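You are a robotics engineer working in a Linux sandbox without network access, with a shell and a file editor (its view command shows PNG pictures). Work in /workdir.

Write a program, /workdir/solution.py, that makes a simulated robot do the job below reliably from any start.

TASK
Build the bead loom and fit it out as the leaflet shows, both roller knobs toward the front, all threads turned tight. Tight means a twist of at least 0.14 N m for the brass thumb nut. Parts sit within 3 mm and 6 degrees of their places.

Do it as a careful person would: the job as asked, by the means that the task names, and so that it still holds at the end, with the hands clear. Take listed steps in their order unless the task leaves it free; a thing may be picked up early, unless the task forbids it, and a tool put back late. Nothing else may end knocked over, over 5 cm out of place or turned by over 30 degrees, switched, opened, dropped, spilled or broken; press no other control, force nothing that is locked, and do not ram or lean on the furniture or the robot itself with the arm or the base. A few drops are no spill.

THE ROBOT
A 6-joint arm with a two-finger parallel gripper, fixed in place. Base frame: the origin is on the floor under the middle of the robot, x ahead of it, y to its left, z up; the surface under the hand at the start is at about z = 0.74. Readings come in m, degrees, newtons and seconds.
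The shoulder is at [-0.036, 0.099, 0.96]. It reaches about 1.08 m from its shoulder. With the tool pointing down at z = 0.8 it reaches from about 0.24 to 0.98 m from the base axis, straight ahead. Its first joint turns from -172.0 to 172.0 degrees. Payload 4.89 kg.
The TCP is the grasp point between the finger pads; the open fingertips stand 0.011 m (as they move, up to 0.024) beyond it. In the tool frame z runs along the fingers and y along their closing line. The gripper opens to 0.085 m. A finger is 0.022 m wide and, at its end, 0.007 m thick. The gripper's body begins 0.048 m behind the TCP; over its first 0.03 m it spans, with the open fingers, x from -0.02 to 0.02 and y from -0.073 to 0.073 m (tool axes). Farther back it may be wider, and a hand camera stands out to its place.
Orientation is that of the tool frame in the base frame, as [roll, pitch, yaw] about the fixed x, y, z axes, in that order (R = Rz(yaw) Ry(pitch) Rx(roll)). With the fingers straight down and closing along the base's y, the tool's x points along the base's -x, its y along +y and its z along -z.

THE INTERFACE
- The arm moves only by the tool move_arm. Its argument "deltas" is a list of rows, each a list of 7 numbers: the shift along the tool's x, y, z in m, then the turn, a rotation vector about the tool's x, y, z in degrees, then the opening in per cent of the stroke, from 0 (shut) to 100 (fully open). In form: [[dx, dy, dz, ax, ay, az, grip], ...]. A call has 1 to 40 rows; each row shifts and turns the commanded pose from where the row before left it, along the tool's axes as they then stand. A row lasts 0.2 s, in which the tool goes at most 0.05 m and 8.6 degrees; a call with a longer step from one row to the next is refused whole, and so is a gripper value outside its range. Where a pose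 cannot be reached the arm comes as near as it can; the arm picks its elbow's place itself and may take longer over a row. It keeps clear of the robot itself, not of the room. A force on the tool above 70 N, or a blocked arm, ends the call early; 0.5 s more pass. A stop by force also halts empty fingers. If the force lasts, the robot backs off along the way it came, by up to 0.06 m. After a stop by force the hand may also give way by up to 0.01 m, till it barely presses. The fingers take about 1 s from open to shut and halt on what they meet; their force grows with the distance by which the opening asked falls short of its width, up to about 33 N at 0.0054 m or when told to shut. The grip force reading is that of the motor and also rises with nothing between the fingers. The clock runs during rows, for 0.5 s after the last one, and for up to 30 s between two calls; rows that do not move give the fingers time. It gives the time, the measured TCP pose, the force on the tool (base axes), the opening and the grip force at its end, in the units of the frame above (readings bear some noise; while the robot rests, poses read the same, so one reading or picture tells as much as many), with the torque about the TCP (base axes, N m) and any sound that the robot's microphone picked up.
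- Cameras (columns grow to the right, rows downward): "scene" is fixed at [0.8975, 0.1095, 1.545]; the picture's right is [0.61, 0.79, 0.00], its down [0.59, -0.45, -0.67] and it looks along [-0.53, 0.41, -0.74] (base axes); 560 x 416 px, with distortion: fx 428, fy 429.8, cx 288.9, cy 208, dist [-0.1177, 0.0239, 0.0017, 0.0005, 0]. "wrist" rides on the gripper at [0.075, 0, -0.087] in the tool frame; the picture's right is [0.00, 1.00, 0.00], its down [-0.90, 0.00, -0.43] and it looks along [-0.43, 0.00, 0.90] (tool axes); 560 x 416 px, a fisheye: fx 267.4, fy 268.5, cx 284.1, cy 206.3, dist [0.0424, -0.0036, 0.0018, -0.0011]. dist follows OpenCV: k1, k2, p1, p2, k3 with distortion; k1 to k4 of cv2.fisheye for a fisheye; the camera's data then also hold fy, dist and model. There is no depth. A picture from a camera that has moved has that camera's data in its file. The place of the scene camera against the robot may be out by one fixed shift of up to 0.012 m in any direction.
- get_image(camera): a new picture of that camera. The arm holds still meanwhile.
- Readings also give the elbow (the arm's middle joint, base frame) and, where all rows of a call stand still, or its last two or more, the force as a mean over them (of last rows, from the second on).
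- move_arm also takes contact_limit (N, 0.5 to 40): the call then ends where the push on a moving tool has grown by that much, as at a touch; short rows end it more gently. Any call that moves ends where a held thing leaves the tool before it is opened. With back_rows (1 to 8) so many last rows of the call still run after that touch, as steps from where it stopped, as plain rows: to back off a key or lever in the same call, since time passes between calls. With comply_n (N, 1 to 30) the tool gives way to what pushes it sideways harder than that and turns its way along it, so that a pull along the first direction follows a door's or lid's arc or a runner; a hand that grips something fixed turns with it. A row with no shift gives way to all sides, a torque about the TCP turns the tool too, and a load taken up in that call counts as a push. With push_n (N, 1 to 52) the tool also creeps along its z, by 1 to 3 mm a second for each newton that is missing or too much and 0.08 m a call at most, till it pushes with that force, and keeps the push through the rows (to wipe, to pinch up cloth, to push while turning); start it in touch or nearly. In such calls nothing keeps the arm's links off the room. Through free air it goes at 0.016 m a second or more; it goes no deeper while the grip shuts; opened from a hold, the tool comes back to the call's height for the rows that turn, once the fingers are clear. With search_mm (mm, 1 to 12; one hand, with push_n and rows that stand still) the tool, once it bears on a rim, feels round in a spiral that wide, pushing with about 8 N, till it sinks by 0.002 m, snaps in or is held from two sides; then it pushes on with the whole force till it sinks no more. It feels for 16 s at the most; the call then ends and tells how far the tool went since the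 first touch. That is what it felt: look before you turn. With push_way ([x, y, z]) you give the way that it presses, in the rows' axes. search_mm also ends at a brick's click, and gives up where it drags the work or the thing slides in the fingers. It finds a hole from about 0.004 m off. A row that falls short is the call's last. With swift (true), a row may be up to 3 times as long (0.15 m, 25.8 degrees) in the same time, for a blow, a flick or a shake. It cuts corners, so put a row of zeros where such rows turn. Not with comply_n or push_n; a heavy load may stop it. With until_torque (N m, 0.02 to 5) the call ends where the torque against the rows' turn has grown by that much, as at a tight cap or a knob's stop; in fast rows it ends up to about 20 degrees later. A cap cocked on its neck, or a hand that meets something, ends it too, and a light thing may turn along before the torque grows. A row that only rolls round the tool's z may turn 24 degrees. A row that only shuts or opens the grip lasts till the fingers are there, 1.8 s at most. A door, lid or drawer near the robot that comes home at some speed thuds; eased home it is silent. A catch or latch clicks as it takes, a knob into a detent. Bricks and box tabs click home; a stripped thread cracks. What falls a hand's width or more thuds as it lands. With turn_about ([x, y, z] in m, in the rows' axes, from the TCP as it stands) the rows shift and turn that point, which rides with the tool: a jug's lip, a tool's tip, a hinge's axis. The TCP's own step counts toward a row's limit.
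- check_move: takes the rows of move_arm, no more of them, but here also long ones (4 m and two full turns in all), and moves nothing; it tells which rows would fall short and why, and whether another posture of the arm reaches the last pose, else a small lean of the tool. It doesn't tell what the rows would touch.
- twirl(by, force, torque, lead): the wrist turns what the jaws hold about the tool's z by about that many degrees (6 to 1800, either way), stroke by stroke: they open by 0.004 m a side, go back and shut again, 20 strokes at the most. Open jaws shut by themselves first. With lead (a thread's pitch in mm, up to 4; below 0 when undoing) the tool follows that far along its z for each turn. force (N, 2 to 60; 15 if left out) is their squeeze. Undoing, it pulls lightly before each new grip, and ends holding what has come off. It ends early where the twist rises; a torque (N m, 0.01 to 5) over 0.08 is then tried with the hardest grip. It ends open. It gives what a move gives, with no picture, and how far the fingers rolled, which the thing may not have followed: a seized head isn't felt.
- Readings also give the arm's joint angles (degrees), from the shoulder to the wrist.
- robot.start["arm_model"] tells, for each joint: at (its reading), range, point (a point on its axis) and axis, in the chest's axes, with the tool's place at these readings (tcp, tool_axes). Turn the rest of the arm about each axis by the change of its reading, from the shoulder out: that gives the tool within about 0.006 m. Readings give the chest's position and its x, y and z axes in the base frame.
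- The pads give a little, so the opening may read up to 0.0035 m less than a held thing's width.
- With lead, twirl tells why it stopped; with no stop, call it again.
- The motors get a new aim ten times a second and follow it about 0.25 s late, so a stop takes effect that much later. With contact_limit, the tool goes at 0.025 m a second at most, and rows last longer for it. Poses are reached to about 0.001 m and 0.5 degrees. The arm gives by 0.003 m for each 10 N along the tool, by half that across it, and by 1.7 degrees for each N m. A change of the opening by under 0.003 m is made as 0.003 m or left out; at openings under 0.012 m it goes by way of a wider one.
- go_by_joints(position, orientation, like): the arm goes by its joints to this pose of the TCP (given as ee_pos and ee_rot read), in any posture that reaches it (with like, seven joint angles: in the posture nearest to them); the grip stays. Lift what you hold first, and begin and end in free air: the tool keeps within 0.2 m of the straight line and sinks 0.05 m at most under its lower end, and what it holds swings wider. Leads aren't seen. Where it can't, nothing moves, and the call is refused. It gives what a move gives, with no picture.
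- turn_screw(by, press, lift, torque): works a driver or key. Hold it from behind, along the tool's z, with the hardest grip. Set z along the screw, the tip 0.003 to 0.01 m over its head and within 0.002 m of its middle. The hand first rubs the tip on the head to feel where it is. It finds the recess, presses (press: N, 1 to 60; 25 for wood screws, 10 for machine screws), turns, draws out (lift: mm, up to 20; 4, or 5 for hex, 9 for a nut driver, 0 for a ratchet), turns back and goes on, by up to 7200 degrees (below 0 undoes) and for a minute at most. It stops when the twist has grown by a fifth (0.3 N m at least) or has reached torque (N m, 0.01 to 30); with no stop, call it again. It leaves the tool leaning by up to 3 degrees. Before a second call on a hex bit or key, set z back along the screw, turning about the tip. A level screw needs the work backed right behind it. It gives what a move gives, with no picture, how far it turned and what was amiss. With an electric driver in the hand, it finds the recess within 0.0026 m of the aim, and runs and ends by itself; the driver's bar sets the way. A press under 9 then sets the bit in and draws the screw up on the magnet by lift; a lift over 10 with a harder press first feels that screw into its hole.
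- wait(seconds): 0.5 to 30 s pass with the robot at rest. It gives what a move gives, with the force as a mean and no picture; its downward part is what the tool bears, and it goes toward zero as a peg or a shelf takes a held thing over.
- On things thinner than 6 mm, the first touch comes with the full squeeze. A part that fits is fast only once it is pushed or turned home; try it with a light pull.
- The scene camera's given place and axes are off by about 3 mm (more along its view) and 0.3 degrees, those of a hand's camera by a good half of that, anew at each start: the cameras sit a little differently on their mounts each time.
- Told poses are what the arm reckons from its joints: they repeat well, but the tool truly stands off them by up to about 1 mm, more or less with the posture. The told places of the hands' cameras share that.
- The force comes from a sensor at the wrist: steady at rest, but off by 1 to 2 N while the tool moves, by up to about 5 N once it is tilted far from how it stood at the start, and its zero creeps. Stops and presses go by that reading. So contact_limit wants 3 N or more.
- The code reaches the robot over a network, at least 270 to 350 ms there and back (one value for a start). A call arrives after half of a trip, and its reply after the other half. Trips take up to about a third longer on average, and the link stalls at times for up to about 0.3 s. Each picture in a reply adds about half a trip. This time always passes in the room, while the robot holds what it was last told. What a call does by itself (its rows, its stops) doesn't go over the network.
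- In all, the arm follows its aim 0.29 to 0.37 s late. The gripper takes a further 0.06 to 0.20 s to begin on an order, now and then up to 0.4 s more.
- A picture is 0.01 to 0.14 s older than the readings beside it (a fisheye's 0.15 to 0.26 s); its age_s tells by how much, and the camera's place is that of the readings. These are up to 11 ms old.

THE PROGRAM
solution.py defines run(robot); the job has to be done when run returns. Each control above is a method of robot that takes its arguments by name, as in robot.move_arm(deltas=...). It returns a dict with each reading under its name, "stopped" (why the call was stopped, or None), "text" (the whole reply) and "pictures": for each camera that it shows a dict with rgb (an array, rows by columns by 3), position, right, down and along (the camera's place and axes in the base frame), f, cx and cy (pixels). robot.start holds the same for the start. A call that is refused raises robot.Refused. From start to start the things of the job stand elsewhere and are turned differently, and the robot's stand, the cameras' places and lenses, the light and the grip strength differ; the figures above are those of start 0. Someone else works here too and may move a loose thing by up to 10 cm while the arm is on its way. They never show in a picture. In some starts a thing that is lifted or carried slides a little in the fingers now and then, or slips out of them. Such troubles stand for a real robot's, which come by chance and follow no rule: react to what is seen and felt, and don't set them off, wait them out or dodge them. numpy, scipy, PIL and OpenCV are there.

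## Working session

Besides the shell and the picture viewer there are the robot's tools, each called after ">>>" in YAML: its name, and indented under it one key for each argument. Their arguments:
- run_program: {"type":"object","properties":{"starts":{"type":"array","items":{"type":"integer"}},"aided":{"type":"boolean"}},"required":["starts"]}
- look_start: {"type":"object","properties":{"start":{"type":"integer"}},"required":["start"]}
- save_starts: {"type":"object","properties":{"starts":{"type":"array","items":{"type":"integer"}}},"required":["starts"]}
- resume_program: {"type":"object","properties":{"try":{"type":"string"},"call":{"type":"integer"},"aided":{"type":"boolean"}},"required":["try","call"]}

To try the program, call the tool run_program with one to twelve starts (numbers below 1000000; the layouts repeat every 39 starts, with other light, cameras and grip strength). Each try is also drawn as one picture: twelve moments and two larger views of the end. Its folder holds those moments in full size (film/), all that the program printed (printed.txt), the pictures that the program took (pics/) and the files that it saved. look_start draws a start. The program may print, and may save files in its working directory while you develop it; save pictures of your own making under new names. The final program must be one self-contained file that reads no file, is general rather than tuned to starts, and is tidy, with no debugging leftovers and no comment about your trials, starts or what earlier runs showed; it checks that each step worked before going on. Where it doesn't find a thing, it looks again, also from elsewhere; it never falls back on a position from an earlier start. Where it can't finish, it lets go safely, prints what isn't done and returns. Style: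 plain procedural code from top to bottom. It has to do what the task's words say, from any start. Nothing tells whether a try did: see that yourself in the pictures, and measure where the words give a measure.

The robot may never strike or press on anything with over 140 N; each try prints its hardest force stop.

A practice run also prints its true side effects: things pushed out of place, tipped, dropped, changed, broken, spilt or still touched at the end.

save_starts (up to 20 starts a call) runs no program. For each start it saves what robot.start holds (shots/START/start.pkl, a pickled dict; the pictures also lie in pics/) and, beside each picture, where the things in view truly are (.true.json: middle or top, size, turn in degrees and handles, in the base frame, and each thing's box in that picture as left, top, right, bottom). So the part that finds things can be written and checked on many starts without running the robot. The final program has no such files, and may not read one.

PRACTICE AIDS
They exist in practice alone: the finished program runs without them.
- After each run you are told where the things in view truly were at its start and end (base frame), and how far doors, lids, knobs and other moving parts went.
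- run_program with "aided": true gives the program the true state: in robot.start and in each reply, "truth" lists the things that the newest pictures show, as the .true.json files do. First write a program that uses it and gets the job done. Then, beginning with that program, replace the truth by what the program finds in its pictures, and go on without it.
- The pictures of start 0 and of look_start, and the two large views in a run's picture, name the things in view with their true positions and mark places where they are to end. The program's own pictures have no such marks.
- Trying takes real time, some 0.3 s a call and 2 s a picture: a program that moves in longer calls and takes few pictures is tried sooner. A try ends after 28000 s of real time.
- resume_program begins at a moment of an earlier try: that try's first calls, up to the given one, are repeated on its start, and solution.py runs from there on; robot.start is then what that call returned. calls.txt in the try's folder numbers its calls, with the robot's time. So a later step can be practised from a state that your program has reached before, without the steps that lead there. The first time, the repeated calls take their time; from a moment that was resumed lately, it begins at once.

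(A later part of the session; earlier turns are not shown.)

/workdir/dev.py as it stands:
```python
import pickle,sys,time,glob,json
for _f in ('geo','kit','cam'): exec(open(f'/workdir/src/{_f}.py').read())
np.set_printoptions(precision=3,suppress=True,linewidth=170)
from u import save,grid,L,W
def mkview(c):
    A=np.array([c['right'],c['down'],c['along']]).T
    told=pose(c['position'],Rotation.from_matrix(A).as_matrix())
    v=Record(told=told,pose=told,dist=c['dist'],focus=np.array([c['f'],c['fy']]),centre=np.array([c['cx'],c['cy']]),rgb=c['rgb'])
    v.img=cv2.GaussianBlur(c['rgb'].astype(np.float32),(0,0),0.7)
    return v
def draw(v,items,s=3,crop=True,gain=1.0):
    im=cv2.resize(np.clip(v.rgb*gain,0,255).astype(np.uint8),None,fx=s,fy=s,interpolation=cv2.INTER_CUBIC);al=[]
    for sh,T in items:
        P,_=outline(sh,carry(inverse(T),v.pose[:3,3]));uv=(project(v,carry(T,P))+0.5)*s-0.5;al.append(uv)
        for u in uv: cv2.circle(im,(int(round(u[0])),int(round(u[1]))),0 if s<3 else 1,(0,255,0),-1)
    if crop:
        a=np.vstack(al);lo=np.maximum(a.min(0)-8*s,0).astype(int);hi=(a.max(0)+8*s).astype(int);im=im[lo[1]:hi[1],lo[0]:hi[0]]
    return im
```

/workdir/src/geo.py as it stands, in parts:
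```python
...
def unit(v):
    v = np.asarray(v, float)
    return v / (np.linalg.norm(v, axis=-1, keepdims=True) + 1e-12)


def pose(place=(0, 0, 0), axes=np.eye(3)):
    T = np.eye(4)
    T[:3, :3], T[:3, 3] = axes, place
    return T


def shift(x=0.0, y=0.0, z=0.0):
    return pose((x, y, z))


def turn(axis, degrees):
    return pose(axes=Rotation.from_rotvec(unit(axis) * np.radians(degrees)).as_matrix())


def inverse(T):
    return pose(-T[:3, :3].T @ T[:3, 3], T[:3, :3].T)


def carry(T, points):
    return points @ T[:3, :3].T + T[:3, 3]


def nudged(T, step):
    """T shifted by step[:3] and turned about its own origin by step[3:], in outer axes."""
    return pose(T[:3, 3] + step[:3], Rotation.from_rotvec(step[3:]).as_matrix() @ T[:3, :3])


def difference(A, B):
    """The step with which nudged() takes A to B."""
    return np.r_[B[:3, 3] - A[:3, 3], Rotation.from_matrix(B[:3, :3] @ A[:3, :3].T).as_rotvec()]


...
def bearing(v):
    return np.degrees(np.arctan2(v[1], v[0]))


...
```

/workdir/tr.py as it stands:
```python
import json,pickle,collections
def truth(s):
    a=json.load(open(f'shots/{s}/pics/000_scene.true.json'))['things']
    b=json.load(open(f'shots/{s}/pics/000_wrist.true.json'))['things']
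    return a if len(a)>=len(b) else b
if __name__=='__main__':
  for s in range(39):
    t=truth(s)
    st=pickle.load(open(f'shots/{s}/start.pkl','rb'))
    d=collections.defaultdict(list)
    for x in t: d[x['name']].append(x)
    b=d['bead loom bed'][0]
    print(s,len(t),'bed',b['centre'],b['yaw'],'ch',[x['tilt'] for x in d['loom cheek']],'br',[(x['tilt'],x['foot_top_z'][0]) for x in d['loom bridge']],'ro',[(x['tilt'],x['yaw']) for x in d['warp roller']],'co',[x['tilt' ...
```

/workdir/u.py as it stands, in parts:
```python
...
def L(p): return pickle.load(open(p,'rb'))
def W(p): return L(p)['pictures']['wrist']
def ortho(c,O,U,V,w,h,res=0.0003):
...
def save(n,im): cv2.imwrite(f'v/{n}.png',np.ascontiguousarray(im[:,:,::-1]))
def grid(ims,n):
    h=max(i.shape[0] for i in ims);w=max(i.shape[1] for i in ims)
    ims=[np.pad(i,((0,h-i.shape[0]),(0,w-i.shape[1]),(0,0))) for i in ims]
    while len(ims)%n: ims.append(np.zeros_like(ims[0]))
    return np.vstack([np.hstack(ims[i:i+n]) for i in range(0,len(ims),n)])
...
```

View /workdir/v/a.png

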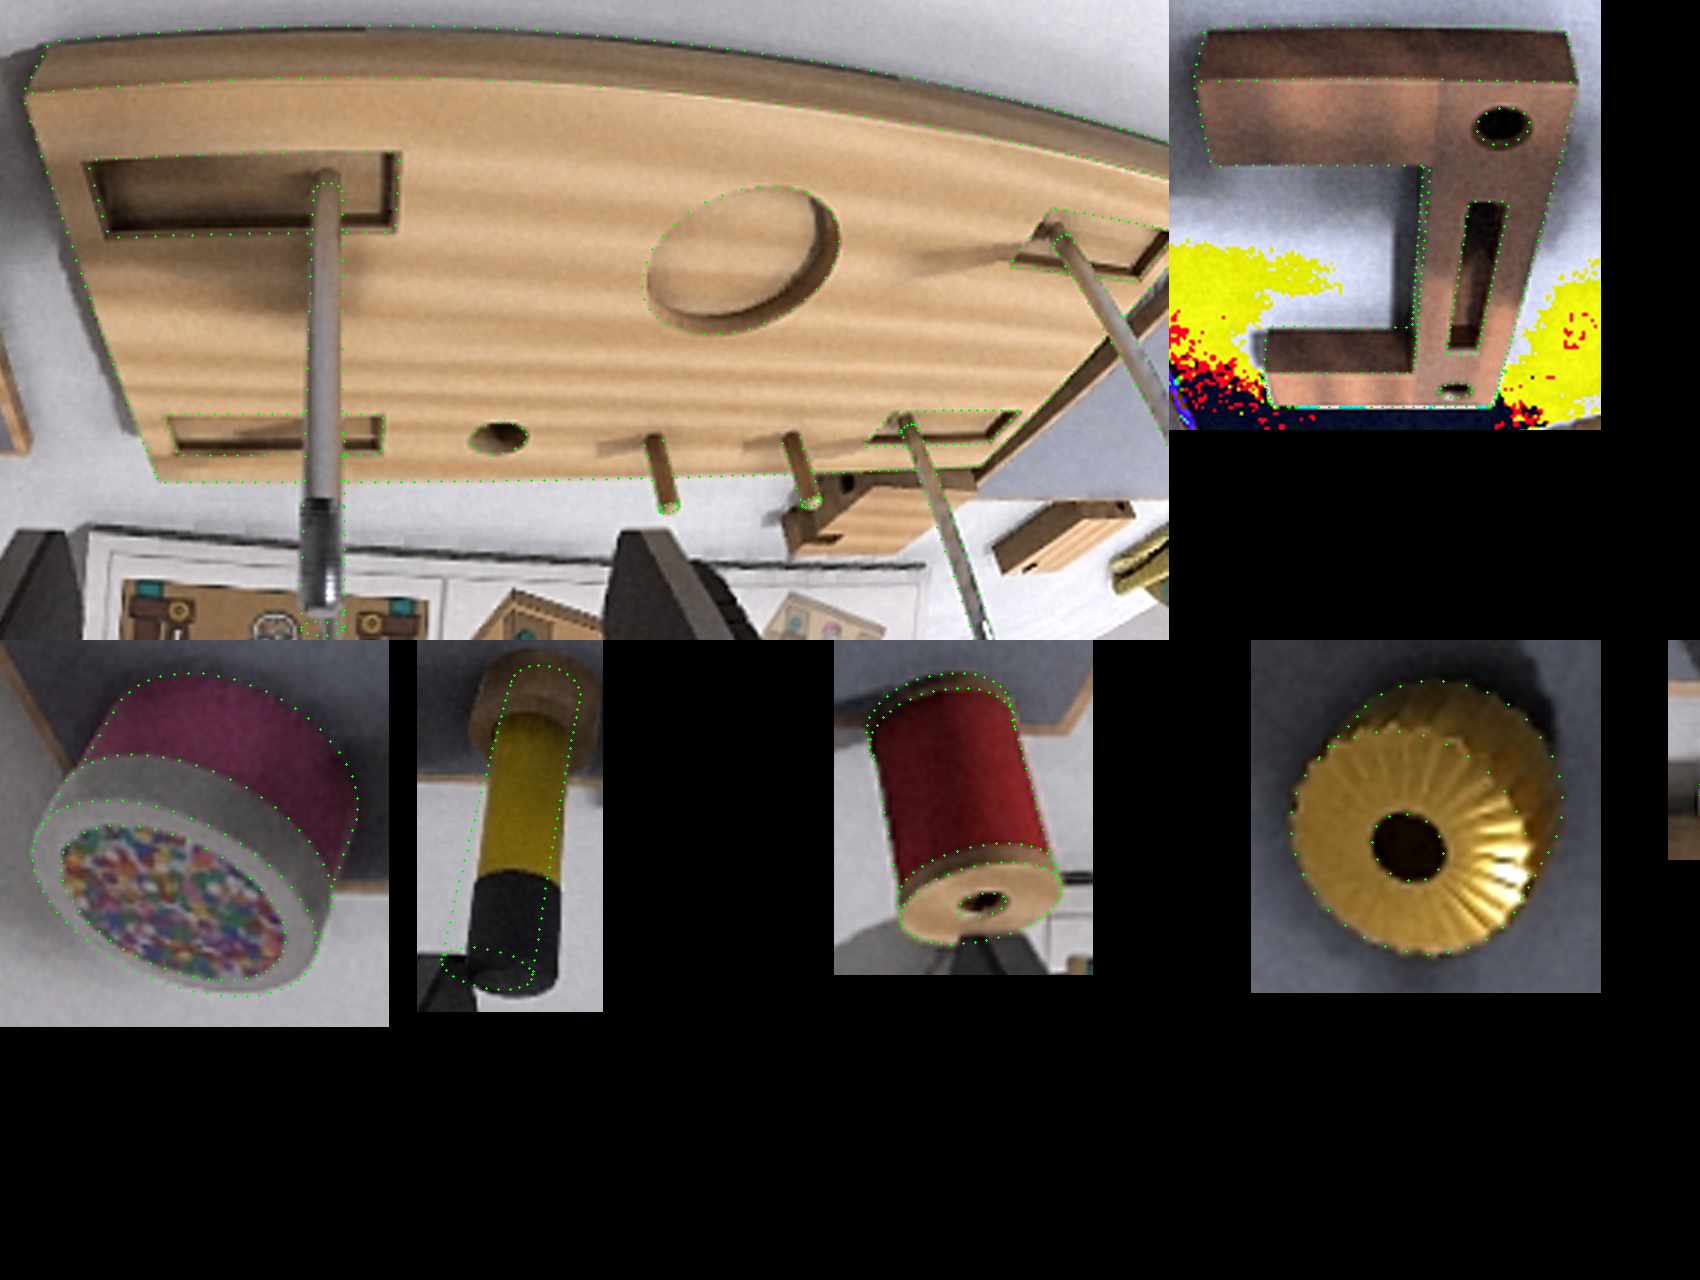

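```bash
cd /workdir; cat >> u.py <<'E'
def flow(ims,width=1500):
    rows=[[]]
    for i in ims:
        i=i[:,:width]
        if sum(k.shape[1]+2 for k in rows[-1])+i.shape[1]>width and rows[-1]: rows.append([])
        rows[-1].append(i)
    R=[np.hstack([np.pad(i,((0,max(k.shape[0] for k in r)-i.shape[0]+2),(0,2),(0,0))) for i in r]) for r in rows]
    w=max(r.shape[1] for r in R)
    return np.vstack([np.pad(r,((0,0),(0,w-r.shape[1]),(0,0))) for r in R])
E
sed -i 's/^from u import save,grid,L,W/from u import save,grid,L,W,flow/' dev.py
sed -i '$d' t1.py; echo "save('a',flow(a+b,1520))" >> t1.py; rm v/a.png; python3 t1.py
```

```text
(no output)
```

View /workdir/v/a.png

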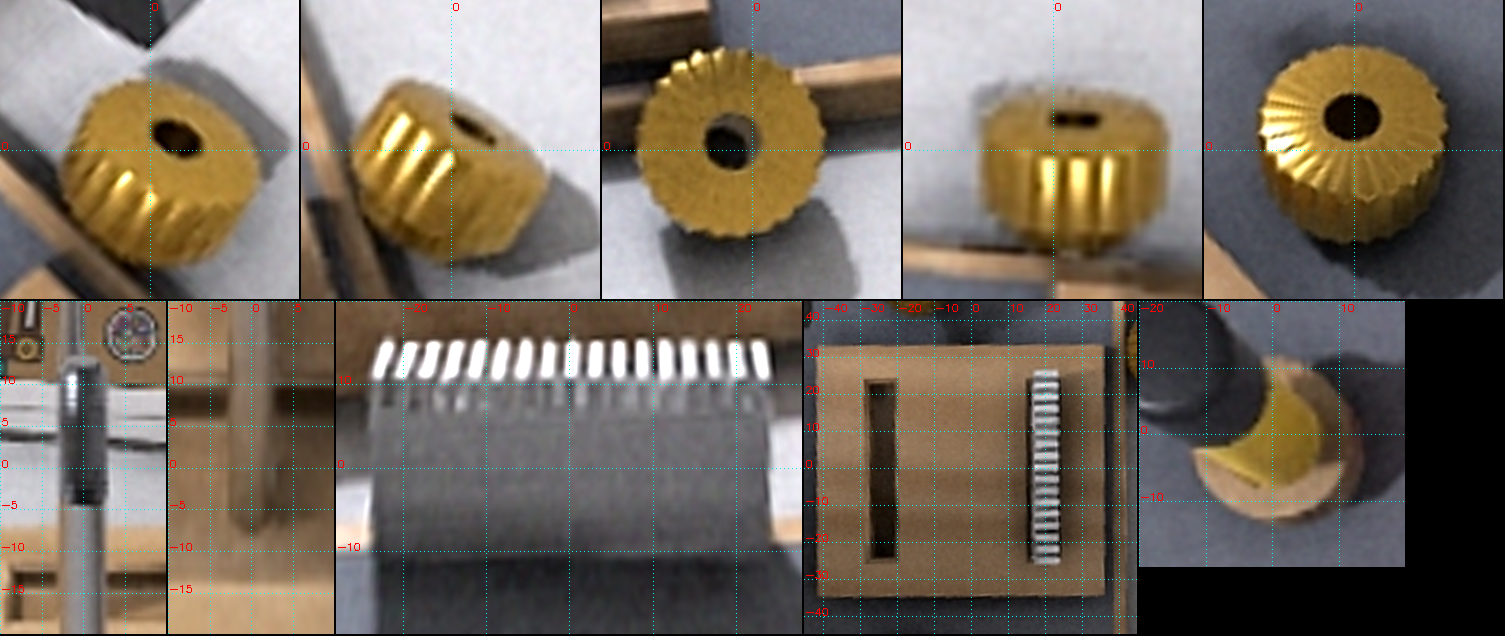

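```bash
cd /workdir; cat > t1.py <<'E'
from dev import *
from tr import truth
ims=[]
for s in (12,13,16,19,20,23,24,27,31,33,35,37):
    im=L(f'shots/{s}/start.pkl')['pictures']['scene']['rgb'].copy();cv2.putText(im,str(s),(5,25),0,0.8,(255,0,0),2);ims.append(cv2.resize(im,None,fx=.75,fy=.75,interpolation=cv2.INTER_AREA))
save('a',grid(ims,4))
out=[]
for s in range(39):
    t=truth(s);st=L(f'shots/{s}/start.pkl');P=np.array([x['centre'][:2] for x in t]);r=np.hypot(P[:,0]-.06,P[:,1]);a=np.degrees(np.arctan2(P[:,1],P[:,0]-.06))
    out.append(f"{s}: r {r.min():.2f}-{r.max():.2f} az {a.min():.0f}..{a.max():.0f} ee {np.round(st['ee_pos'],2).tolist()} {st['ee_rot'][2]:.0f}")
print(' | '.join(out))
E
python3 t1.py
```

```text
0: r 0.41-0.86 az 33..112 ee [0.33, 0.45, 1.03] -180 | 1: r 0.36-0.91 az 32..104 ee [0.54, 0.31, 1.06] -180 | 2: r 0.29-0.88 az 21..97 ee [0.27, 0.38, 1.06] 180 | 3: r 0.43-0.96 az 38..98 ee [0.22, 0.38, 1.08] -180 | 4: r 0.29-0.89 az 20..99 ee [0.29, 0.33, 1.06] 180 | 5: r 0.32-0.90 az 26..100 ee [0.62, 0.14, 1.02] 180 | 6: r 0.36-0.85 az 25..98 ee [0.23, 0.4, 1.08] 180 | 7: r 0.45-0.93 az 34..101 ee [0.26, 0.43, 1.02] -180 | 8: r 0.37-0.94 az 23..101 ee [0.15, 0.54, 1.09] -180 | 9: r 0.48-0.89 az 35..101 ee [0.32, 0.52, 1.07] 180 | 10: r 0.36-0.90 az 30..99 ee [0.42, 0.46, 1.04] -180 | 11: r 0.42-0.98 az 35..106 ee [-0.04, 0.58, 1.09] -180 | 12: r 0.40-0.88 az -20..67 ee [0.55, 0.09, 1.0] -180 | 13: r 0.34-0.89 az -24..56 ee [0.59, -0.12, 1.07] 180 | 14: r 0.39-1.01 az 25..93 ee [0.42, 0.31, 1.08] -180 | 15: r 0.33-0.94 az 27..96 ee [0.23, 0.37, 1.07] 180 | 16: r 0.32-0.86 az -22..55 ee [0.49, 0.27, 1.02] 180 | 17: r 0.32-0.88 az 27..105 ee [0.49, 0.27, 1.09] -180 | 18: r 0.43-0.87 az 33..108 ee [-0.12, 0.56, 1.05] 180 | 19: r 0.33-0.92 az -16..47 ee [0.36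, -0.25, 1.04] 180 | 20: r 0.37-0.89 az 29..98 ee [0.32, 0.38, 1.05] 180 | 21: r 0.27-0.87 az 22..109 ee [0.52, 0.31, 1.08] -180 | 22: r 0.41-0.96 az 34..96 ee [0.38, 0.27, 0.99] -180 | 23: r 0.29-0.85 az -64..22 ee [0.06, -0.63, 0.99] 180 | 24: r 0.44-1.02 az 29..94 ee [0.42, 0.41, 0.99] -180 | 25: r 0.55-0.98 az 33..91 ee [0.44, 0.31, 1.03] -180 | 26: r 0.38-0.96 az 26..99 ee [0.15, 0.54, 1.04] 180 | 27: r 0.44-0.80 az -47..37 ee [0.57, -0.2, 0.99] -180 | 28: r 0.46-0.91 az 35..101 ee [0.14, 0.41, 1.04] -180 | 29: r 0.33-0.98 az 23..89 ee [0.49, -0.01, 0.98] 180 | 30: r 0.42-0.91 az 33..102 ee [0.34, 0.29, 1.09] -180 | 31: r 0.33-0.95 az 18..87 ee [0.52, 0.2, 1.04] 180 | 32: r 0.36-0.98 az 22..82 ee [0.47, 0.35, 1.0] -180 | 33: r 0.30-0.83 az 25..113 ee [0.54, 0.14, 1.06] 180 | 34: r 0.32-0.86 az 24..109 ee [0.58, 0.27, 1.07] -180 | 35: r 0.31-0.91 az 24..94 ee [0.29, 0.52, 0.98] 180 | 36: r 0.43-0.96 az 40..98 ee [0.61, 0.06, 1.06] -180 | 37: r 0.44-1.04 az 26..88 ee [0.14, 0.43, 1.09] 180 | 38: r 0.55-1.06 az 32..93 ee [0.55, 0.08, 0.99] -180
```

View /workdir/v/a.png

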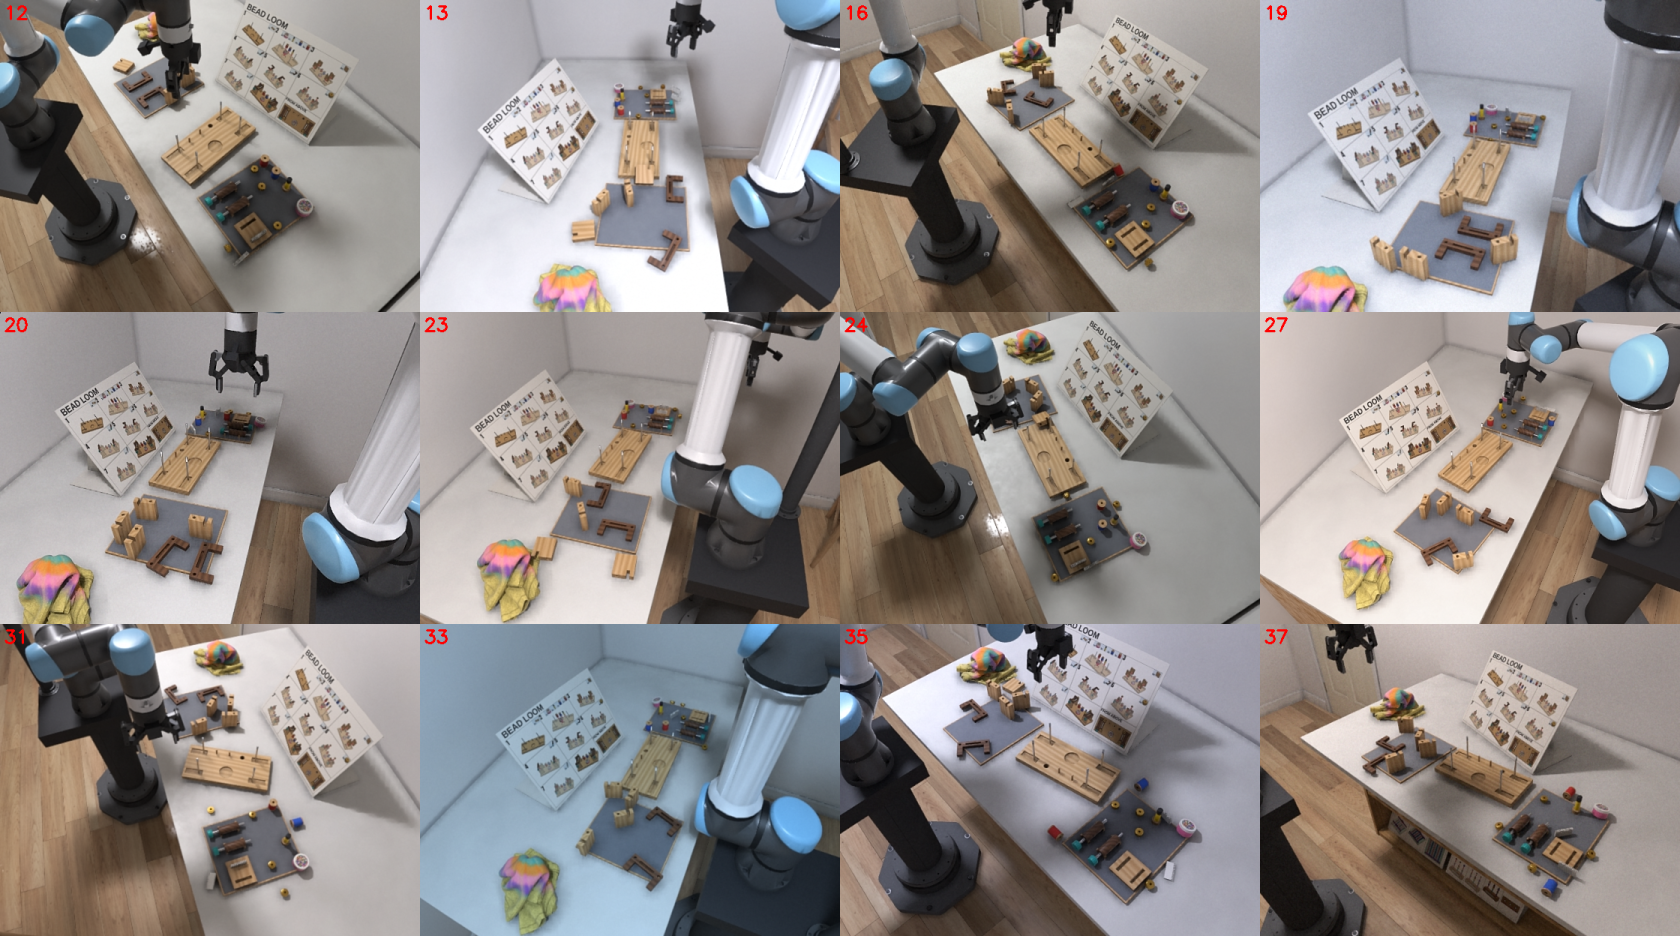

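```bash
cd /workdir; cat > src/kin.py <<'E'


# ---------------------------------------------------------------- the arm's kinematics

arm = Record()


def learn_arm(start):
    """Take the joint axes of the arm, in the base frame, from the start's reading."""
    spec = start["arm_model"]
    chest = pose(start["chest position"], np.transpose(start["chest axes"]))
    arm.used = [i for i, (low, high) in enumerate(spec["range"]) if high > low]
    arm.home = np.radians(spec["at"])[arm.used]
    arm.limits = np.radians(spec["range"])[arm.used]
    arm.pivots = carry(chest, np.array(spec["point"])[arm.used])
    arm.axes = unit(np.array(spec["axis"])[arm.used] @ chest[:3, :3].T)
    arm.tool = chest @ pose(spec["tcp"], Rotation.from_matrix(np.transpose(spec["tool_axes"])).as_matrix())


def forward(joints):
    """The tool's pose, and a point and the direction of each joint's axis."""
    turns = Rotation.from_rotvec(arm.axes * (joints - arm.home)[:, None]).as_matrix()
    T, pivots, axes = np.eye(4), [], []
    for R, pivot, axis in zip(turns, arm.pivots, arm.axes):
        pivots.append(carry(T, pivot))
        axes.append(T[:3, :3] @ axis)
        T = T @ pose(pivot - R @ pivot, R)
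    return T @ arm.tool, np.array(pivots), np.array(axes)


def outward(T):
    """The level direction from the arm's first axis to a pose."""
    return unit((T[:3, 3] - arm.pivots[0]) * [1, 1, 0])


def joints_for(goal):
    """Joint angles for a tool pose in the start's posture, or None if it is out of easy reach."""
    wrist = goal @ shift(z=-(arm.tool[:3, 3] - arm.pivots[4]) @ arm.tool[:3, 2])
    if not 0.25 < np.linalg.norm(wrist[:3, 3] - arm.pivots[0]) < 0.93:
        return None
    joints = arm.home.copy()
    joints[0] += np.radians(bearing(outward(wrist)) - bearing(outward(arm.tool)))
    twist = forward(joints)[0][:3, :3].T @ goal[:3, :3]
    joints[5] += np.arctan2(twist[1, 0] - twist[0, 1], twist[0, 0] + twist[1, 1])
    for _ in range(20):
        T, pivots, axes = forward(joints)
        error = difference(T, goal)
        if np.abs(error).max() < 5e-4:
            joints[5] = (joints[5] + np.pi) % (2 * np.pi) - np.pi
            spare = np.minimum(joints - arm.limits[:, 0], arm.limits[:, 1] - joints)
            easy = np.all(np.degrees(spare) > [5, 5, 12, 5, 5, 5]) and np.sin(joints[4]) > 0.4
            return joints if easy else None
        J = np.hstack([np.cross(axes, T[:3, 3] - pivots), axes])
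        step = np.linalg.solve(J @ J.T + 1e-5 * np.eye(6), J @ error)
        joints += step * min(1, 0.5 / np.abs(step).max())
    return None


def upright(x, y, z, facing):
    """The tool pointing down, its camera looking toward the bearing `facing`."""
    return shift(x, y, z) @ turn(Z, facing) @ turn(Y, 180)
E
cat > src/mot0.py <<'E'


def note(reply):
    arm.reply = reply
    arm.pose = pose(reply["ee_pos"], Rotation.from_euler("xyz", reply["ee_rot"], degrees=True).as_matrix())
    arm.joints = np.radians(reply["joint angles"])[arm.used]
    arm.gap = reply["finger_gap"]
    return reply


def rows_along(path, pace=0.045):
    rows, here = [], arm.pose
    for goal in path:
        step = difference(here, goal)
        n = int(max(np.linalg.norm(step[:3]) / pace, np.degrees(np.linalg.norm(step[3:])) / 8)) + 1
        for _ in range(n):
            axes = here[:3, :3].T
            rows.append([*(axes @ step[:3] / n).tolist(), *np.degrees(axes @ step[3:] / n).tolist(), arm.grip])
            here = nudged(here, step / n)
    return rows


def move(*path, pace=0.045, **options):
    rows = rows_along(path, pace)
    for i in range(0, len(rows), 40):
        reply = note(arm.robot.move_arm(deltas=rows[i:i + 40], **options))
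        if reply["stopped"]:
            break
    return reply


def travel(goal, height=0.93):
    a = shift(z=max(0, height - arm.pose[2, 3])) @ arm.pose
    b = shift(z=max(0, height - goal[2, 3])) @ goal
    qa, qb = joints_for(a), joints_for(b)
    if qa is None or qb is None or joints_for(goal) is None:
        return False
    path = [a]
    n = int(np.abs(qb - qa).max() / 0.4) + 1
    for t in np.arange(1, n) / n:
        T = forward(qa + t * (qb - qa))[0]
        T[2, 3] = a[2, 3] + t * (b[2, 3] - a[2, 3])
        path.append(T)
    move(*path, b, goal)
    return True
E
cat > e2.py <<'E'
import pickle,time
def run(robot):
    learn_arm(robot.start); arm.robot=robot; arm.grip=100; note(robot.start)
    tr=robot.start['truth']; out=[]; t0=time.time()
    def shot(tag):
        c=robot.get_image(camera='wrist')['pictures']['wrist']
        out.append((tag,c,{k:v for k,v in arm.reply.items() if k not in('pictures','truth')}))
    bed=[t for t in tr if t['name']=='bead loom bed'][0]['centre']
    rl=[t for t in tr if t['name']=='warp roller']; a=min((t['yaw'] for t in rl),key=abs); a=round(a/45)*45
    F=shift(*bed[:2],0)@turn(Z,a)
    P=carry(inverse(F),np.array([t['centre'] for t in tr])); mid=(P.min(0)+P.max(0))/2; F=F@shift(mid[0],mid[1])
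    x,y=arm.pose[:2,3]; b=bearing(outward(arm.pose))
    for d in (-70,70):
        if travel(upright(x,y,1.17,b+d)): shot('start')
    for du in (-0.07,0,0.07):
        if travel(upright(*carry(F,np.array([du,-0.08,1.15])),a+90)): shot('high')
    for k,u in enumerate(np.linspace(-0.48,0.48,7)):
        for v in ((-0.13,0.05) if k%2==0 else (0.05,-0.13)):
            T=upright(*carry(F,np.array([u,v,0.91])),a+90)
            for _ in range(8):
                if joints_for(T) is not None and joints_for(shift(z=0.02)@T) is not None: break
                r=np.hypot(T[0,3]-0.06,T[1,3]); T=pose(outward(T)*(-0.03 if r>0.5 else 0.03))@T
            if travel(T,0.91): shot('survey')
    odd=sorted([t for t in tr if t['name']!='bead loom bed'],key=lambda t:-(t['tilt']>4)-0.5*np.random.rand()-0.3*('comb' in t['name']))[:4]
    for t in odd:
        c=np.array(t['centre']); b=bearing(outward(pose(c)))
        for d in (-110,0,110):
            T=upright(c[0],c[1],0.845 if np.linalg.norm(c[:2]-bed[:2])>0.22 else 0.865,b+d)@shift(0.015)
            for _ in range(8):
                if joints_for(T) is not None and joints_for(shift(z=0.03)@T) is not None: break
                r=np.hypot(T[0,3]-0.06,T[1,3]); T=pose(outward(T)*(-0.03 if r>0.5 else 0.03))@T
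            if travel(T,0.87): shot(('close',t['name'],tuple(c)))
    for o in out: o[1]['rgb']=cv2.imencode('.png',o[1]['rgb'])[1]
    pickle.dump((tr,out,time.time()-t0),open('data.pkl','wb'))
E
cat src/geo.py src/kin.py src/mot0.py e2.py > solution.py
```

```text
(no output)
```

>>> run_program:
  starts: [5,8,13,23,33,35]
  aided: true

```text
start 5: the program ran to its end; ended at 133 s after 63 calls; force stops 0; side effects: none; picture: runs/006_start5/film.png
truly, at the start (base frame, m): bead loom bed middle [0.487, 0.42, 0.791], turned -87.0 degrees; loom cheek middle [0.135, 0.469, 0.779], turned -92.0 degrees; loom cheek middle [-0.018, 0.445, 0.749], turned -112.0 degrees; loom cheek middle [0.018, 0.534, 0.771], turned -123.0 degrees; loom cheek middle [0.239, 0.511, 0.779], turned -51.0 degrees; warp roller middle [0.641, 0.335, 0.76], turned 0.0 degrees; loom bridge middle [0.043, 0.316, 0.754], turned -29.0 degrees; warp comb middle [0.674, 0.439, 0.759], turned -143.0 degrees; warp roller middle [0.698, 0.335, 0.76], turned 0.0 degrees; loom bridge middle [0.258, 0.358, 0.752], turned 21.0 degrees; warp comb middle [0.799, 0.435, 0.759], turned 93.0 degrees; red thread spool middle [0.786, 0.394, 0.766], turned -9.0 degrees; blue thread spool middle [0.865, 0.394, 0.753], turned 93.0 degrees; yellow needle case middle [0.733, 0.495, 0.778], turned 0.0 degrees; seed bead tin middle [0.791, 0.495, 0.761], turned 0.0 degrees; brass thumb nut middle [0.622, 0.442, 0.755], turned -77.0 degrees
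truly, at the end (base frame, m): bead loom bed middle [0.487, 0.42, 0.791], turned -87.0 degrees; loom cheek middle [0.135, 0.469, 0.779], turned -92.0 degrees; loom cheek middle [-0.018, 0.445, 0.749], turned -112.0 degrees; loom cheek middle [0.018, 0.534, 0.771], turned -123.0 degrees; loom cheek middle [0.239, 0.511, 0.779], turned -51.0 degrees; warp roller middle [0.641, 0.335, 0.76], turned 0.0 degrees; loom bridge middle [0.043, 0.316, 0.754], turned -29.0 degrees; warp comb middle [0.674, 0.439, 0.759], turned -143.0 degrees; warp roller middle [0.698, 0.335, 0.76], turned 0.0 degrees; loom bridge middle [0.258, 0.358, 0.752], turned 21.0 degrees; warp comb middle [0.799, 0.435, 0.759], turned 93.0 degrees; red thread spool middle [0.786, 0.394, 0.766], turned -9.0 degrees; blue thread spool middle [0.865, 0.394, 0.753], turned 93.0 degrees; yellow needle case middle [0.733, 0.495, 0.778], turned 0.0 degrees; seed bead tin middle [0.791, 0.495, 0.761], turned 0.0 degrees; brass thumb nut middle [0.622, 0.442, 0.755], turned -77.0 degrees

start 8: the program ran to its end; ended at 130 s after 63 calls; force stops 0; side effects: none; picture: runs/006_start8/film.png
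truly, at the start (base frame, m): bead loom bed middle [0.425, 0.465, 0.791], turned 0.0 degrees; loom cheek middle [-0.025, 0.433, 0.771], turned -103.0 degrees; loom cheek middle [0.069, 0.511, 0.779], turned -118.0 degrees; loom cheek middle [0.186, 0.452, 0.779], turned -179.0 degrees; loom cheek middle [0.165, 0.607, 0.749], turned 30.0 degrees; warp roller middle [0.64, 0.385, 0.76], turned 0.0 degrees; loom bridge middle [0.063, 0.382, 0.754], turned -54.0 degrees; warp comb middle [0.758, 0.298, 0.748], turned -90.0 degrees; warp roller middle [0.697, 0.385, 0.76], turned 0.0 degrees; loom bridge middle [0.194, 0.348, 0.754], turned 153.0 degrees; warp comb middle [0.842, 0.405, 0.747], turned -165.0 degrees; red thread spool middle [0.588, 0.523, 0.762], turned -84.0 degrees; blue thread spool middle [0.685, 0.567, 0.766], turned 67.0 degrees; yellow needle case middle [0.733, 0.545, 0.778], turned 0.0 degrees; seed bead tin middle [0.812, 0.563, 0.761], turned -65.0 degrees; brass thumb nut middle [0.747, 0.434, 0.755], turned -115.0 degrees
truly, at the end (base frame, m): bead loom bed middle [0.425, 0.465, 0.791], turned 0.0 degrees; loom cheek middle [-0.025, 0.433, 0.771], turned -103.0 degrees; loom cheek middle [0.069, 0.511, 0.779], turned -118.0 degrees; loom cheek middle [0.186, 0.452, 0.779], turned -179.0 degrees; loom cheek middle [0.165, 0.607, 0.749], turned 30.0 degrees; warp roller middle [0.64, 0.385, 0.76], turned 0.0 degrees; loom bridge middle [0.063, 0.382, 0.754], turned -54.0 degrees; warp comb middle [0.758, 0.298, 0.748], turned -90.0 degrees; warp roller middle [0.697, 0.385, 0.76], turned 0.0 degrees; loom bridge middle [0.194, 0.348, 0.754], turned 153.0 degrees; warp comb middle [0.842, 0.405, 0.747], turned -165.0 degrees; red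 thread spool middle [0.588, 0.523, 0.762], turned -84.0 degrees; blue thread spool middle [0.685, 0.567, 0.766], turned 67.0 degrees; yellow needle case middle [0.733, 0.545, 0.778], turned 0.0 degrees; seed bead tin middle [0.812, 0.563, 0.761], turned -65.0 degrees; brass thumb nut middle [0.747, 0.434, 0.755], turned -115.0 degrees

start 13: the program ran to its end; ended at 138 s after 63 calls; force stops 0; side effects: none; picture: runs/006_start13/film.png
truly, at the start (base frame, m): bead loom bed middle [0.594, 0.064, 0.791], turned -45.0 degrees; loom cheek middle [0.451, 0.416, 0.749], turned 146.0 degrees; loom cheek middle [0.476, 0.331, 0.779], turned 103.0 degrees; loom cheek middle [0.475, 0.156, 0.768], turned -135.0 degrees; loom cheek middle [0.447, 0.249, 0.779], turned -31.0 degrees; warp roller middle [0.692, -0.138, 0.76], turned -43.0 degrees; loom bridge middle [0.255, 0.291, 0.753], turned 16.0 degrees; warp comb middle [0.759, -0.317, 0.756], turned -70.0 degrees; warp roller middle [0.733, -0.177, 0.76], turned -43.0 degrees; loom bridge middle [0.377, 0.117, 0.754], turned -138.0 degrees; warp comb middle [0.714, -0.269, 0.757], turned 114.0 degrees; red thread spool middle [0.794, -0.015, 0.766], turned -43.0 degrees; blue thread spool middle [0.848, -0.041, 0.766], turned -121.0 degrees; yellow needle case middle [0.869, -0.086, 0.778], turned -43.0 degrees; seed bead tin middle [0.94, -0.127, 0.761], turned -123.0 degrees; brass thumb nut middle [0.729, -0.052, 0.755], turned -156.0 degrees
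truly, at the end (base frame, m): bead loom bed middle [0.594, 0.064, 0.791], turned -45.0 degrees; loom cheek middle [0.451, 0.416, 0.749], turned 146.0 degrees; loom cheek middle [0.476, 0.331, 0.779], turned 103.0 degrees; loom cheek middle [0.475, 0.156, 0.768], turned -135.0 degrees; loom cheek middle [0.447, 0.249, 0.779], turned -31.0 degrees; warp roller middle [0.692, -0.138, 0.76], turned -43.0 degrees; loom bridge middle [0.255, 0.291, 0.753], turned 16.0 degrees; warp roller middle [0.733, -0.177, 0.76], turned -43.0 degrees; loom bridge middle [0.377, 0.117, 0.754], turned -138.0 degrees; warp comb middle [0.714, -0.269, 0.757], turned 114.0 degrees; seed bead tin middle [0.94, -0.127, 0.761], turned -123.0 degrees; loom frame board middle [0.379, 0.25, 0.744], turned -47.0 degrees; yellow tie-dyed t-shirt middle [0.307, 0.549, 0.774], its own corners (two of the hem, then the upper outer ends) [[0.358, 0.612, 0.742], [0.316, 0.553, 0.741], [0.204, 0.584, 0.741], [0.4, 0.534, 0.741]], the middle of its top edge [0.229, 0.504, 0.748], 20% lying open; bead loom leaflet middle [0.792, 0.31, 0.873], turned -59.0 degrees

start 23: the program ran to its end; ended at 134 s after 63 calls; force stops 0; side effects: none; picture: runs/006_start23/film.png
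truly, at the start (base frame, m): bead loom bed middle [0.48, -0.337, 0.791], turned -96.0 degrees; loom cheek middle [0.558, 0.124, 0.751], turned 14.0 degrees; loom cheek middle [0.568, -0.096, 0.779], turned -8.0 degrees; loom cheek middle [0.488, 0.008, 0.779], turned 123.0 degrees; loom cheek middle [0.328, 0.109, 0.749], turned -172.0 degrees; warp roller middle [0.393, -0.547, 0.76], turned -88.0 degrees; loom bridge middle [0.385, 0.008, 0.754], turned 92.0 degrees; warp comb middle [0.397, -0.662, 0.761], turned -88.0 degrees; warp roller middle [0.395, -0.604, 0.76], turned -88.0 degrees; loom bridge middle [0.484, -0.109, 0.754], turned 4.0 degrees; warp comb middle [0.399, -0.707, 0.761], turned -88.0 degrees; red thread spool middle [0.552, -0.582, 0.766], turned 38.0 degrees; blue thread spool middle [0.448, -0.661, 0.766], turned 180.0 degrees; yellow needle case middle [0.556, -0.634, 0.778], turned -88.0 degrees; seed bead tin middle [0.558, -0.692, 0.761], turned -88.0 degrees; brass thumb nut middle [0.494, -0.523, 0.755], turned -54.0 degrees
truly, at the end (base frame, m): bead loom bed middle [0.48, -0.337, 0.791], turned -96.0 degrees; loom cheek middle [0.558, 0.124, 0.751], turned 14.0 degrees; loom cheek middle [0.568, -0.096, 0.779], turned -8.0 degrees; loom cheek middle [0.488, 0.008, 0.779], turned 123.0 degrees; loom cheek middle [0.328, 0.109, 0.749], turned -172.0 degrees; warp roller middle [0.393, -0.547, 0.76], turned -88.0 degrees; loom bridge middle [0.385, 0.008, 0.754], turned 92.0 degrees; warp comb middle [0.397, -0.662, 0.761], turned -88.0 degrees; warp roller middle [0.395, -0.604, 0.76], turned -88.0 degrees; loom bridge middle [0.484, -0.109, 0.754], turned 4.0 degrees; warp comb middle [0.399, -0.707, 0.761], turned -88.0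 degrees; red thread spool middle [0.552, -0.582, 0.766], turned 38.0 degrees; blue thread spool middle [0.448, -0.661, 0.766], turned 180.0 degrees; yellow needle case middle [0.556, -0.634, 0.778], turned -88.0 degrees; seed bead tin middle [0.558, -0.692, 0.761], turned -88.0 degrees; brass thumb nut middle [0.494, -0.523, 0.755], turned -54.0 degrees

start 33: the program ran to its end; ended at 129 s after 63 calls; force stops 0; side effects: none; picture: runs/006_start33/film.png
truly, at the start (base frame, m): bead loom bed middle [0.332, 0.417, 0.791], turned 1.0 degrees; loom cheek middle [0.137, 0.413, 0.779], turned 175.0 degrees; loom cheek middle [-0.054, 0.47, 0.779], turned 180.0 degrees; loom cheek middle [0.06, 0.406, 0.779], turned -51.0 degrees; loom cheek middle [0.146, 0.482, 0.779], turned 111.0 degrees; warp roller middle [0.541, 0.335, 0.76], turned 0.0 degrees; loom bridge middle [-0.062, 0.294, 0.754], turned 162.0 degrees; warp comb middle [0.638, 0.434, 0.759], turned -113.0 degrees; warp roller middle [0.598, 0.335, 0.76], turned 0.0 degrees; loom bridge middle [0.115, 0.296, 0.754], turned 160.0 degrees; warp comb middle [0.684, 0.289, 0.759], turned -80.0 degrees; red thread spool middle [0.539, 0.441, 0.766], turned 153.0 degrees; blue thread spool middle [0.51, 0.502, 0.766], turned -87.0 degrees; yellow needle case middle [0.633, 0.495, 0.778], turned 0.0 degrees; seed bead tin middle [0.696, 0.533, 0.759], turned -92.0 degrees; brass thumb nut middle [0.636, 0.392, 0.755], turned -11.0 degrees
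truly, at the end (base frame, m): bead loom bed middle [0.332, 0.417, 0.791], turned 1.0 degrees; loom cheek middle [0.137, 0.413, 0.779], turned 175.0 degrees; loom cheek middle [-0.054, 0.47, 0.779], turned 180.0 degrees; loom cheek middle [0.06, 0.406, 0.779], turned -51.0 degrees; loom cheek middle [0.146, 0.482, 0.779], turned 111.0 degrees; warp roller middle [0.541, 0.335, 0.76], turned 0.0 degrees; loom bridge middle [-0.062, 0.294, 0.754], turned 162.0 degrees; warp comb middle [0.638, 0.434, 0.759], turned -113.0 degrees; warp roller middle [0.598, 0.335, 0.76], turned 0.0 degrees; loom bridge middle [0.115, 0.296, 0.754], turned 160.0 degrees; warp comb middle [0.684, 0.289, 0.759], turned -80.0 degrees; red thread spool middle [0.539, 0.441, 0.766], turned 153.0 degrees; blue thread spool middle [0.51, 0.502, 0.766], turned -87.0 degrees; yellow needle case middle [0.633, 0.495, 0.778], turned 0.0 degrees; seed bead tin middle [0.696, 0.533, 0.759], turned -92.0 degrees; brass thumb nut middle [0.636, 0.392, 0.755], turned -11.0 degrees

start 35: the program ran to its end; ended at 126 s after 62 calls; force stops 0; side effects: none; picture: runs/006_start35/film.png
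truly, at the start (base frame, m): bead loom bed middle [0.428, 0.455, 0.791], turned -168.0 degrees; loom cheek middle [0.132, 0.522, 0.779], turned 66.0 degrees; loom cheek middle [0.022, 0.573, 0.749], turned 9.0 degrees; loom cheek middle [0.128, 0.463, 0.779], turned -2.0 degrees; loom cheek middle [0.025, 0.486, 0.779], turned -174.0 degrees; warp roller middle [0.641, 0.335, 0.76], turned 0.0 degrees; loom bridge middle [0.033, 0.388, 0.754], turned -93.0 degrees; warp comb middle [0.846, 0.409, 0.743], turned 109.0 degrees; warp roller middle [0.698, 0.335, 0.76], turned 0.0 degrees; loom bridge middle [0.179, 0.286, 0.754], turned -36.0 degrees; warp comb middle [0.741, 0.522, 0.759], turned 80.0 degrees; red thread spool middle [0.574, 0.271, 0.753], turned 90.0 degrees; blue thread spool middle [0.629, 0.562, 0.753], turned -4.0 degrees; yellow needle case middle [0.733, 0.495, 0.778], turned 0.0 degrees; seed bead tin middle [0.805, 0.531, 0.759], turned -86.0 degrees; brass thumb nut middle [0.834, 0.342, 0.749], turned -118.0 degrees
truly, at the end (base frame, m): bead loom bed middle [0.428, 0.455, 0.791], turned -168.0 degrees; loom cheek middle [0.132, 0.522, 0.779], turned 66.0 degrees; loom cheek middle [0.022, 0.573, 0.749], turned 9.0 degrees; loom cheek middle [0.128, 0.463, 0.779], turned -2.0 degrees; loom cheek middle [0.025, 0.486, 0.779], turned -174.0 degrees; warp roller middle [0.641, 0.335, 0.76], turned 0.0 degrees; loom bridge middle [0.033, 0.388, 0.754], turned -93.0 degrees; warp comb middle [0.846, 0.409, 0.743], turned 109.0 degrees; warp roller middle [0.698, 0.335, 0.76], turned 0.0 degrees; loom bridge middle [0.179, 0.286, 0.754], turned -36.0 degrees; warp comb middle [0.741, 0.522, 0.759], turned 80.0 degrees; red thread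 spool middle [0.574, 0.271, 0.753], turned 90.0 degrees; blue thread spool middle [0.629, 0.562, 0.753], turned -4.0 degrees; yellow needle case middle [0.733, 0.495, 0.778], turned 0.0 degrees; seed bead tin middle [0.805, 0.531, 0.759], turned -86.0 degrees; brass thumb nut middle [0.834, 0.342, 0.749], turned -118.0 degrees
```

```bash
cd /workdir; ls runs; python3 - <<'E'
import glob,pickle
from dev import *
for f in sorted(glob.glob('runs/*/data.pkl')):
    tr,out,t=L(f);D=[]
    for tag,c,r in out:
        T=pose(r['ee_pos'],Rotation.from_euler('xyz',r['ee_rot'],degrees=True).as_matrix());c['rgb']=cv2.imdecode(c['rgb'],1)
        M=inverse(T)@mkview(c).told; D.append(np.r_[M[:3,3]*1e3,Rotation.from_matrix(M[:3,:3]).as_euler('xyz',degrees=True)])
    print(f,len(out),round(t),np.mean(D,0),np.std(D,0),sum('reach' in r['text'] for _,_,r in out))
E
```

```text
002_start1
004_start0
005_start0
006_start13
006_start23
006_start33
006_start35
006_start5
006_start8
runs/006_start13/data.pkl 31 257 [ 75.2615   0.0427 -88.0381 -25.503    0.0439  89.9808] [0.3001 0.2449 0.2484 0.0627 0.0644 0.0403] 1
runs/006_start23/data.pkl 31 242 [ 75.0939   0.1205 -88.059  -25.4987  -0.0239  89.9827] [0.2364 0.3354 0.201  0.0511 0.0605 0.0366] 0
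runs/006_start33/data.pkl 31 242 [ 74.9195   0.1995 -88.053  -25.4676  -0.0188  89.9513] [0.3239 0.2859 0.2006 0.0412 0.0425 0.0419] 3
runs/006_start35/data.pkl 31 229 [ 74.9179   0.1169 -88.0532 -25.461    0.0292  89.9768] [0.3183 0.2509 0.2196 0.0507 0.0594 0.0414] 2
runs/006_start5/data.pkl 31 247 [ 75.1158  -0.1384 -88.1522 -25.4955  -0.0111  89.9814] [0.312  0.2728 0.2168 0.0744 0.0476 0.0386] 2
runs/006_start8/data.pkl 31 240 [ 74.864    0.0673 -88.2097 -25.4994  -0.0604  89.9866] [0.3376 0.2685 0.1677 0.0668 0.071  0.0513] 2
```

```bash
cd /workdir; cat >> dev.py <<'E'
def data(f):
    tr,out,t=L(f);V=[]
    for tag,c,r in out:
        c['rgb']=cv2.imdecode(c['rgb'],1);V.append((tag,c,r))
    return tr,V
E
python3 - <<'E'
from dev import *
ims=[]
for f in sorted(glob.glob('runs/*/data.pkl')):
    tr,V=data(f)
    for tag,c,r in V:
        if 'reach' in r['text'] and '33' in f: print(f,tag,r['ee_pos'],r['joint angles'],[l for l in r['text'].split('\n') if 'reach' in l])
    ims+=[V[3][1]['rgb'][:300,30:530],V[16][1]['rgb'][:300,30:530]]
save('a',cv2.resize(grid(ims,4),None,fx=.8,fy=.8,interpolation=cv2.INTER_AREA))
E
```

```text
runs/006_start33/data.pkl survey [-0.035, 0.3867, 0.978] [84.2, -11.5, 0.0, 125.1, 113.7, 90.1, -5.8] ["out of reach, approached as far as the arm can: row 13 (row 13: the arm would meet the robot's body; short by 0.022 m and 0.0 degrees)"]
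runs/006_start33/data.pkl survey [0.0011, 0.3471, 0.91] [77.3, -13.2, 0.0, 137.6, 124.2, 90.0, -12.7] ["out of reach, approached as far as the arm can: row 5 (row 5: the arm would meet the robot's body; short by 0.022 m and 0.0 degrees)"]
runs/006_start33/data.pkl survey [0.0069, 0.3451, 0.9101] [76.2, -13.7, 0.0, 137.9, 124.0, 90.0, -13.8] ["out of reach, approached as far as the arm can: row 2 (row 2: the arm would meet the robot's body; short by 0.038 m and 0.0 degrees)"]
```

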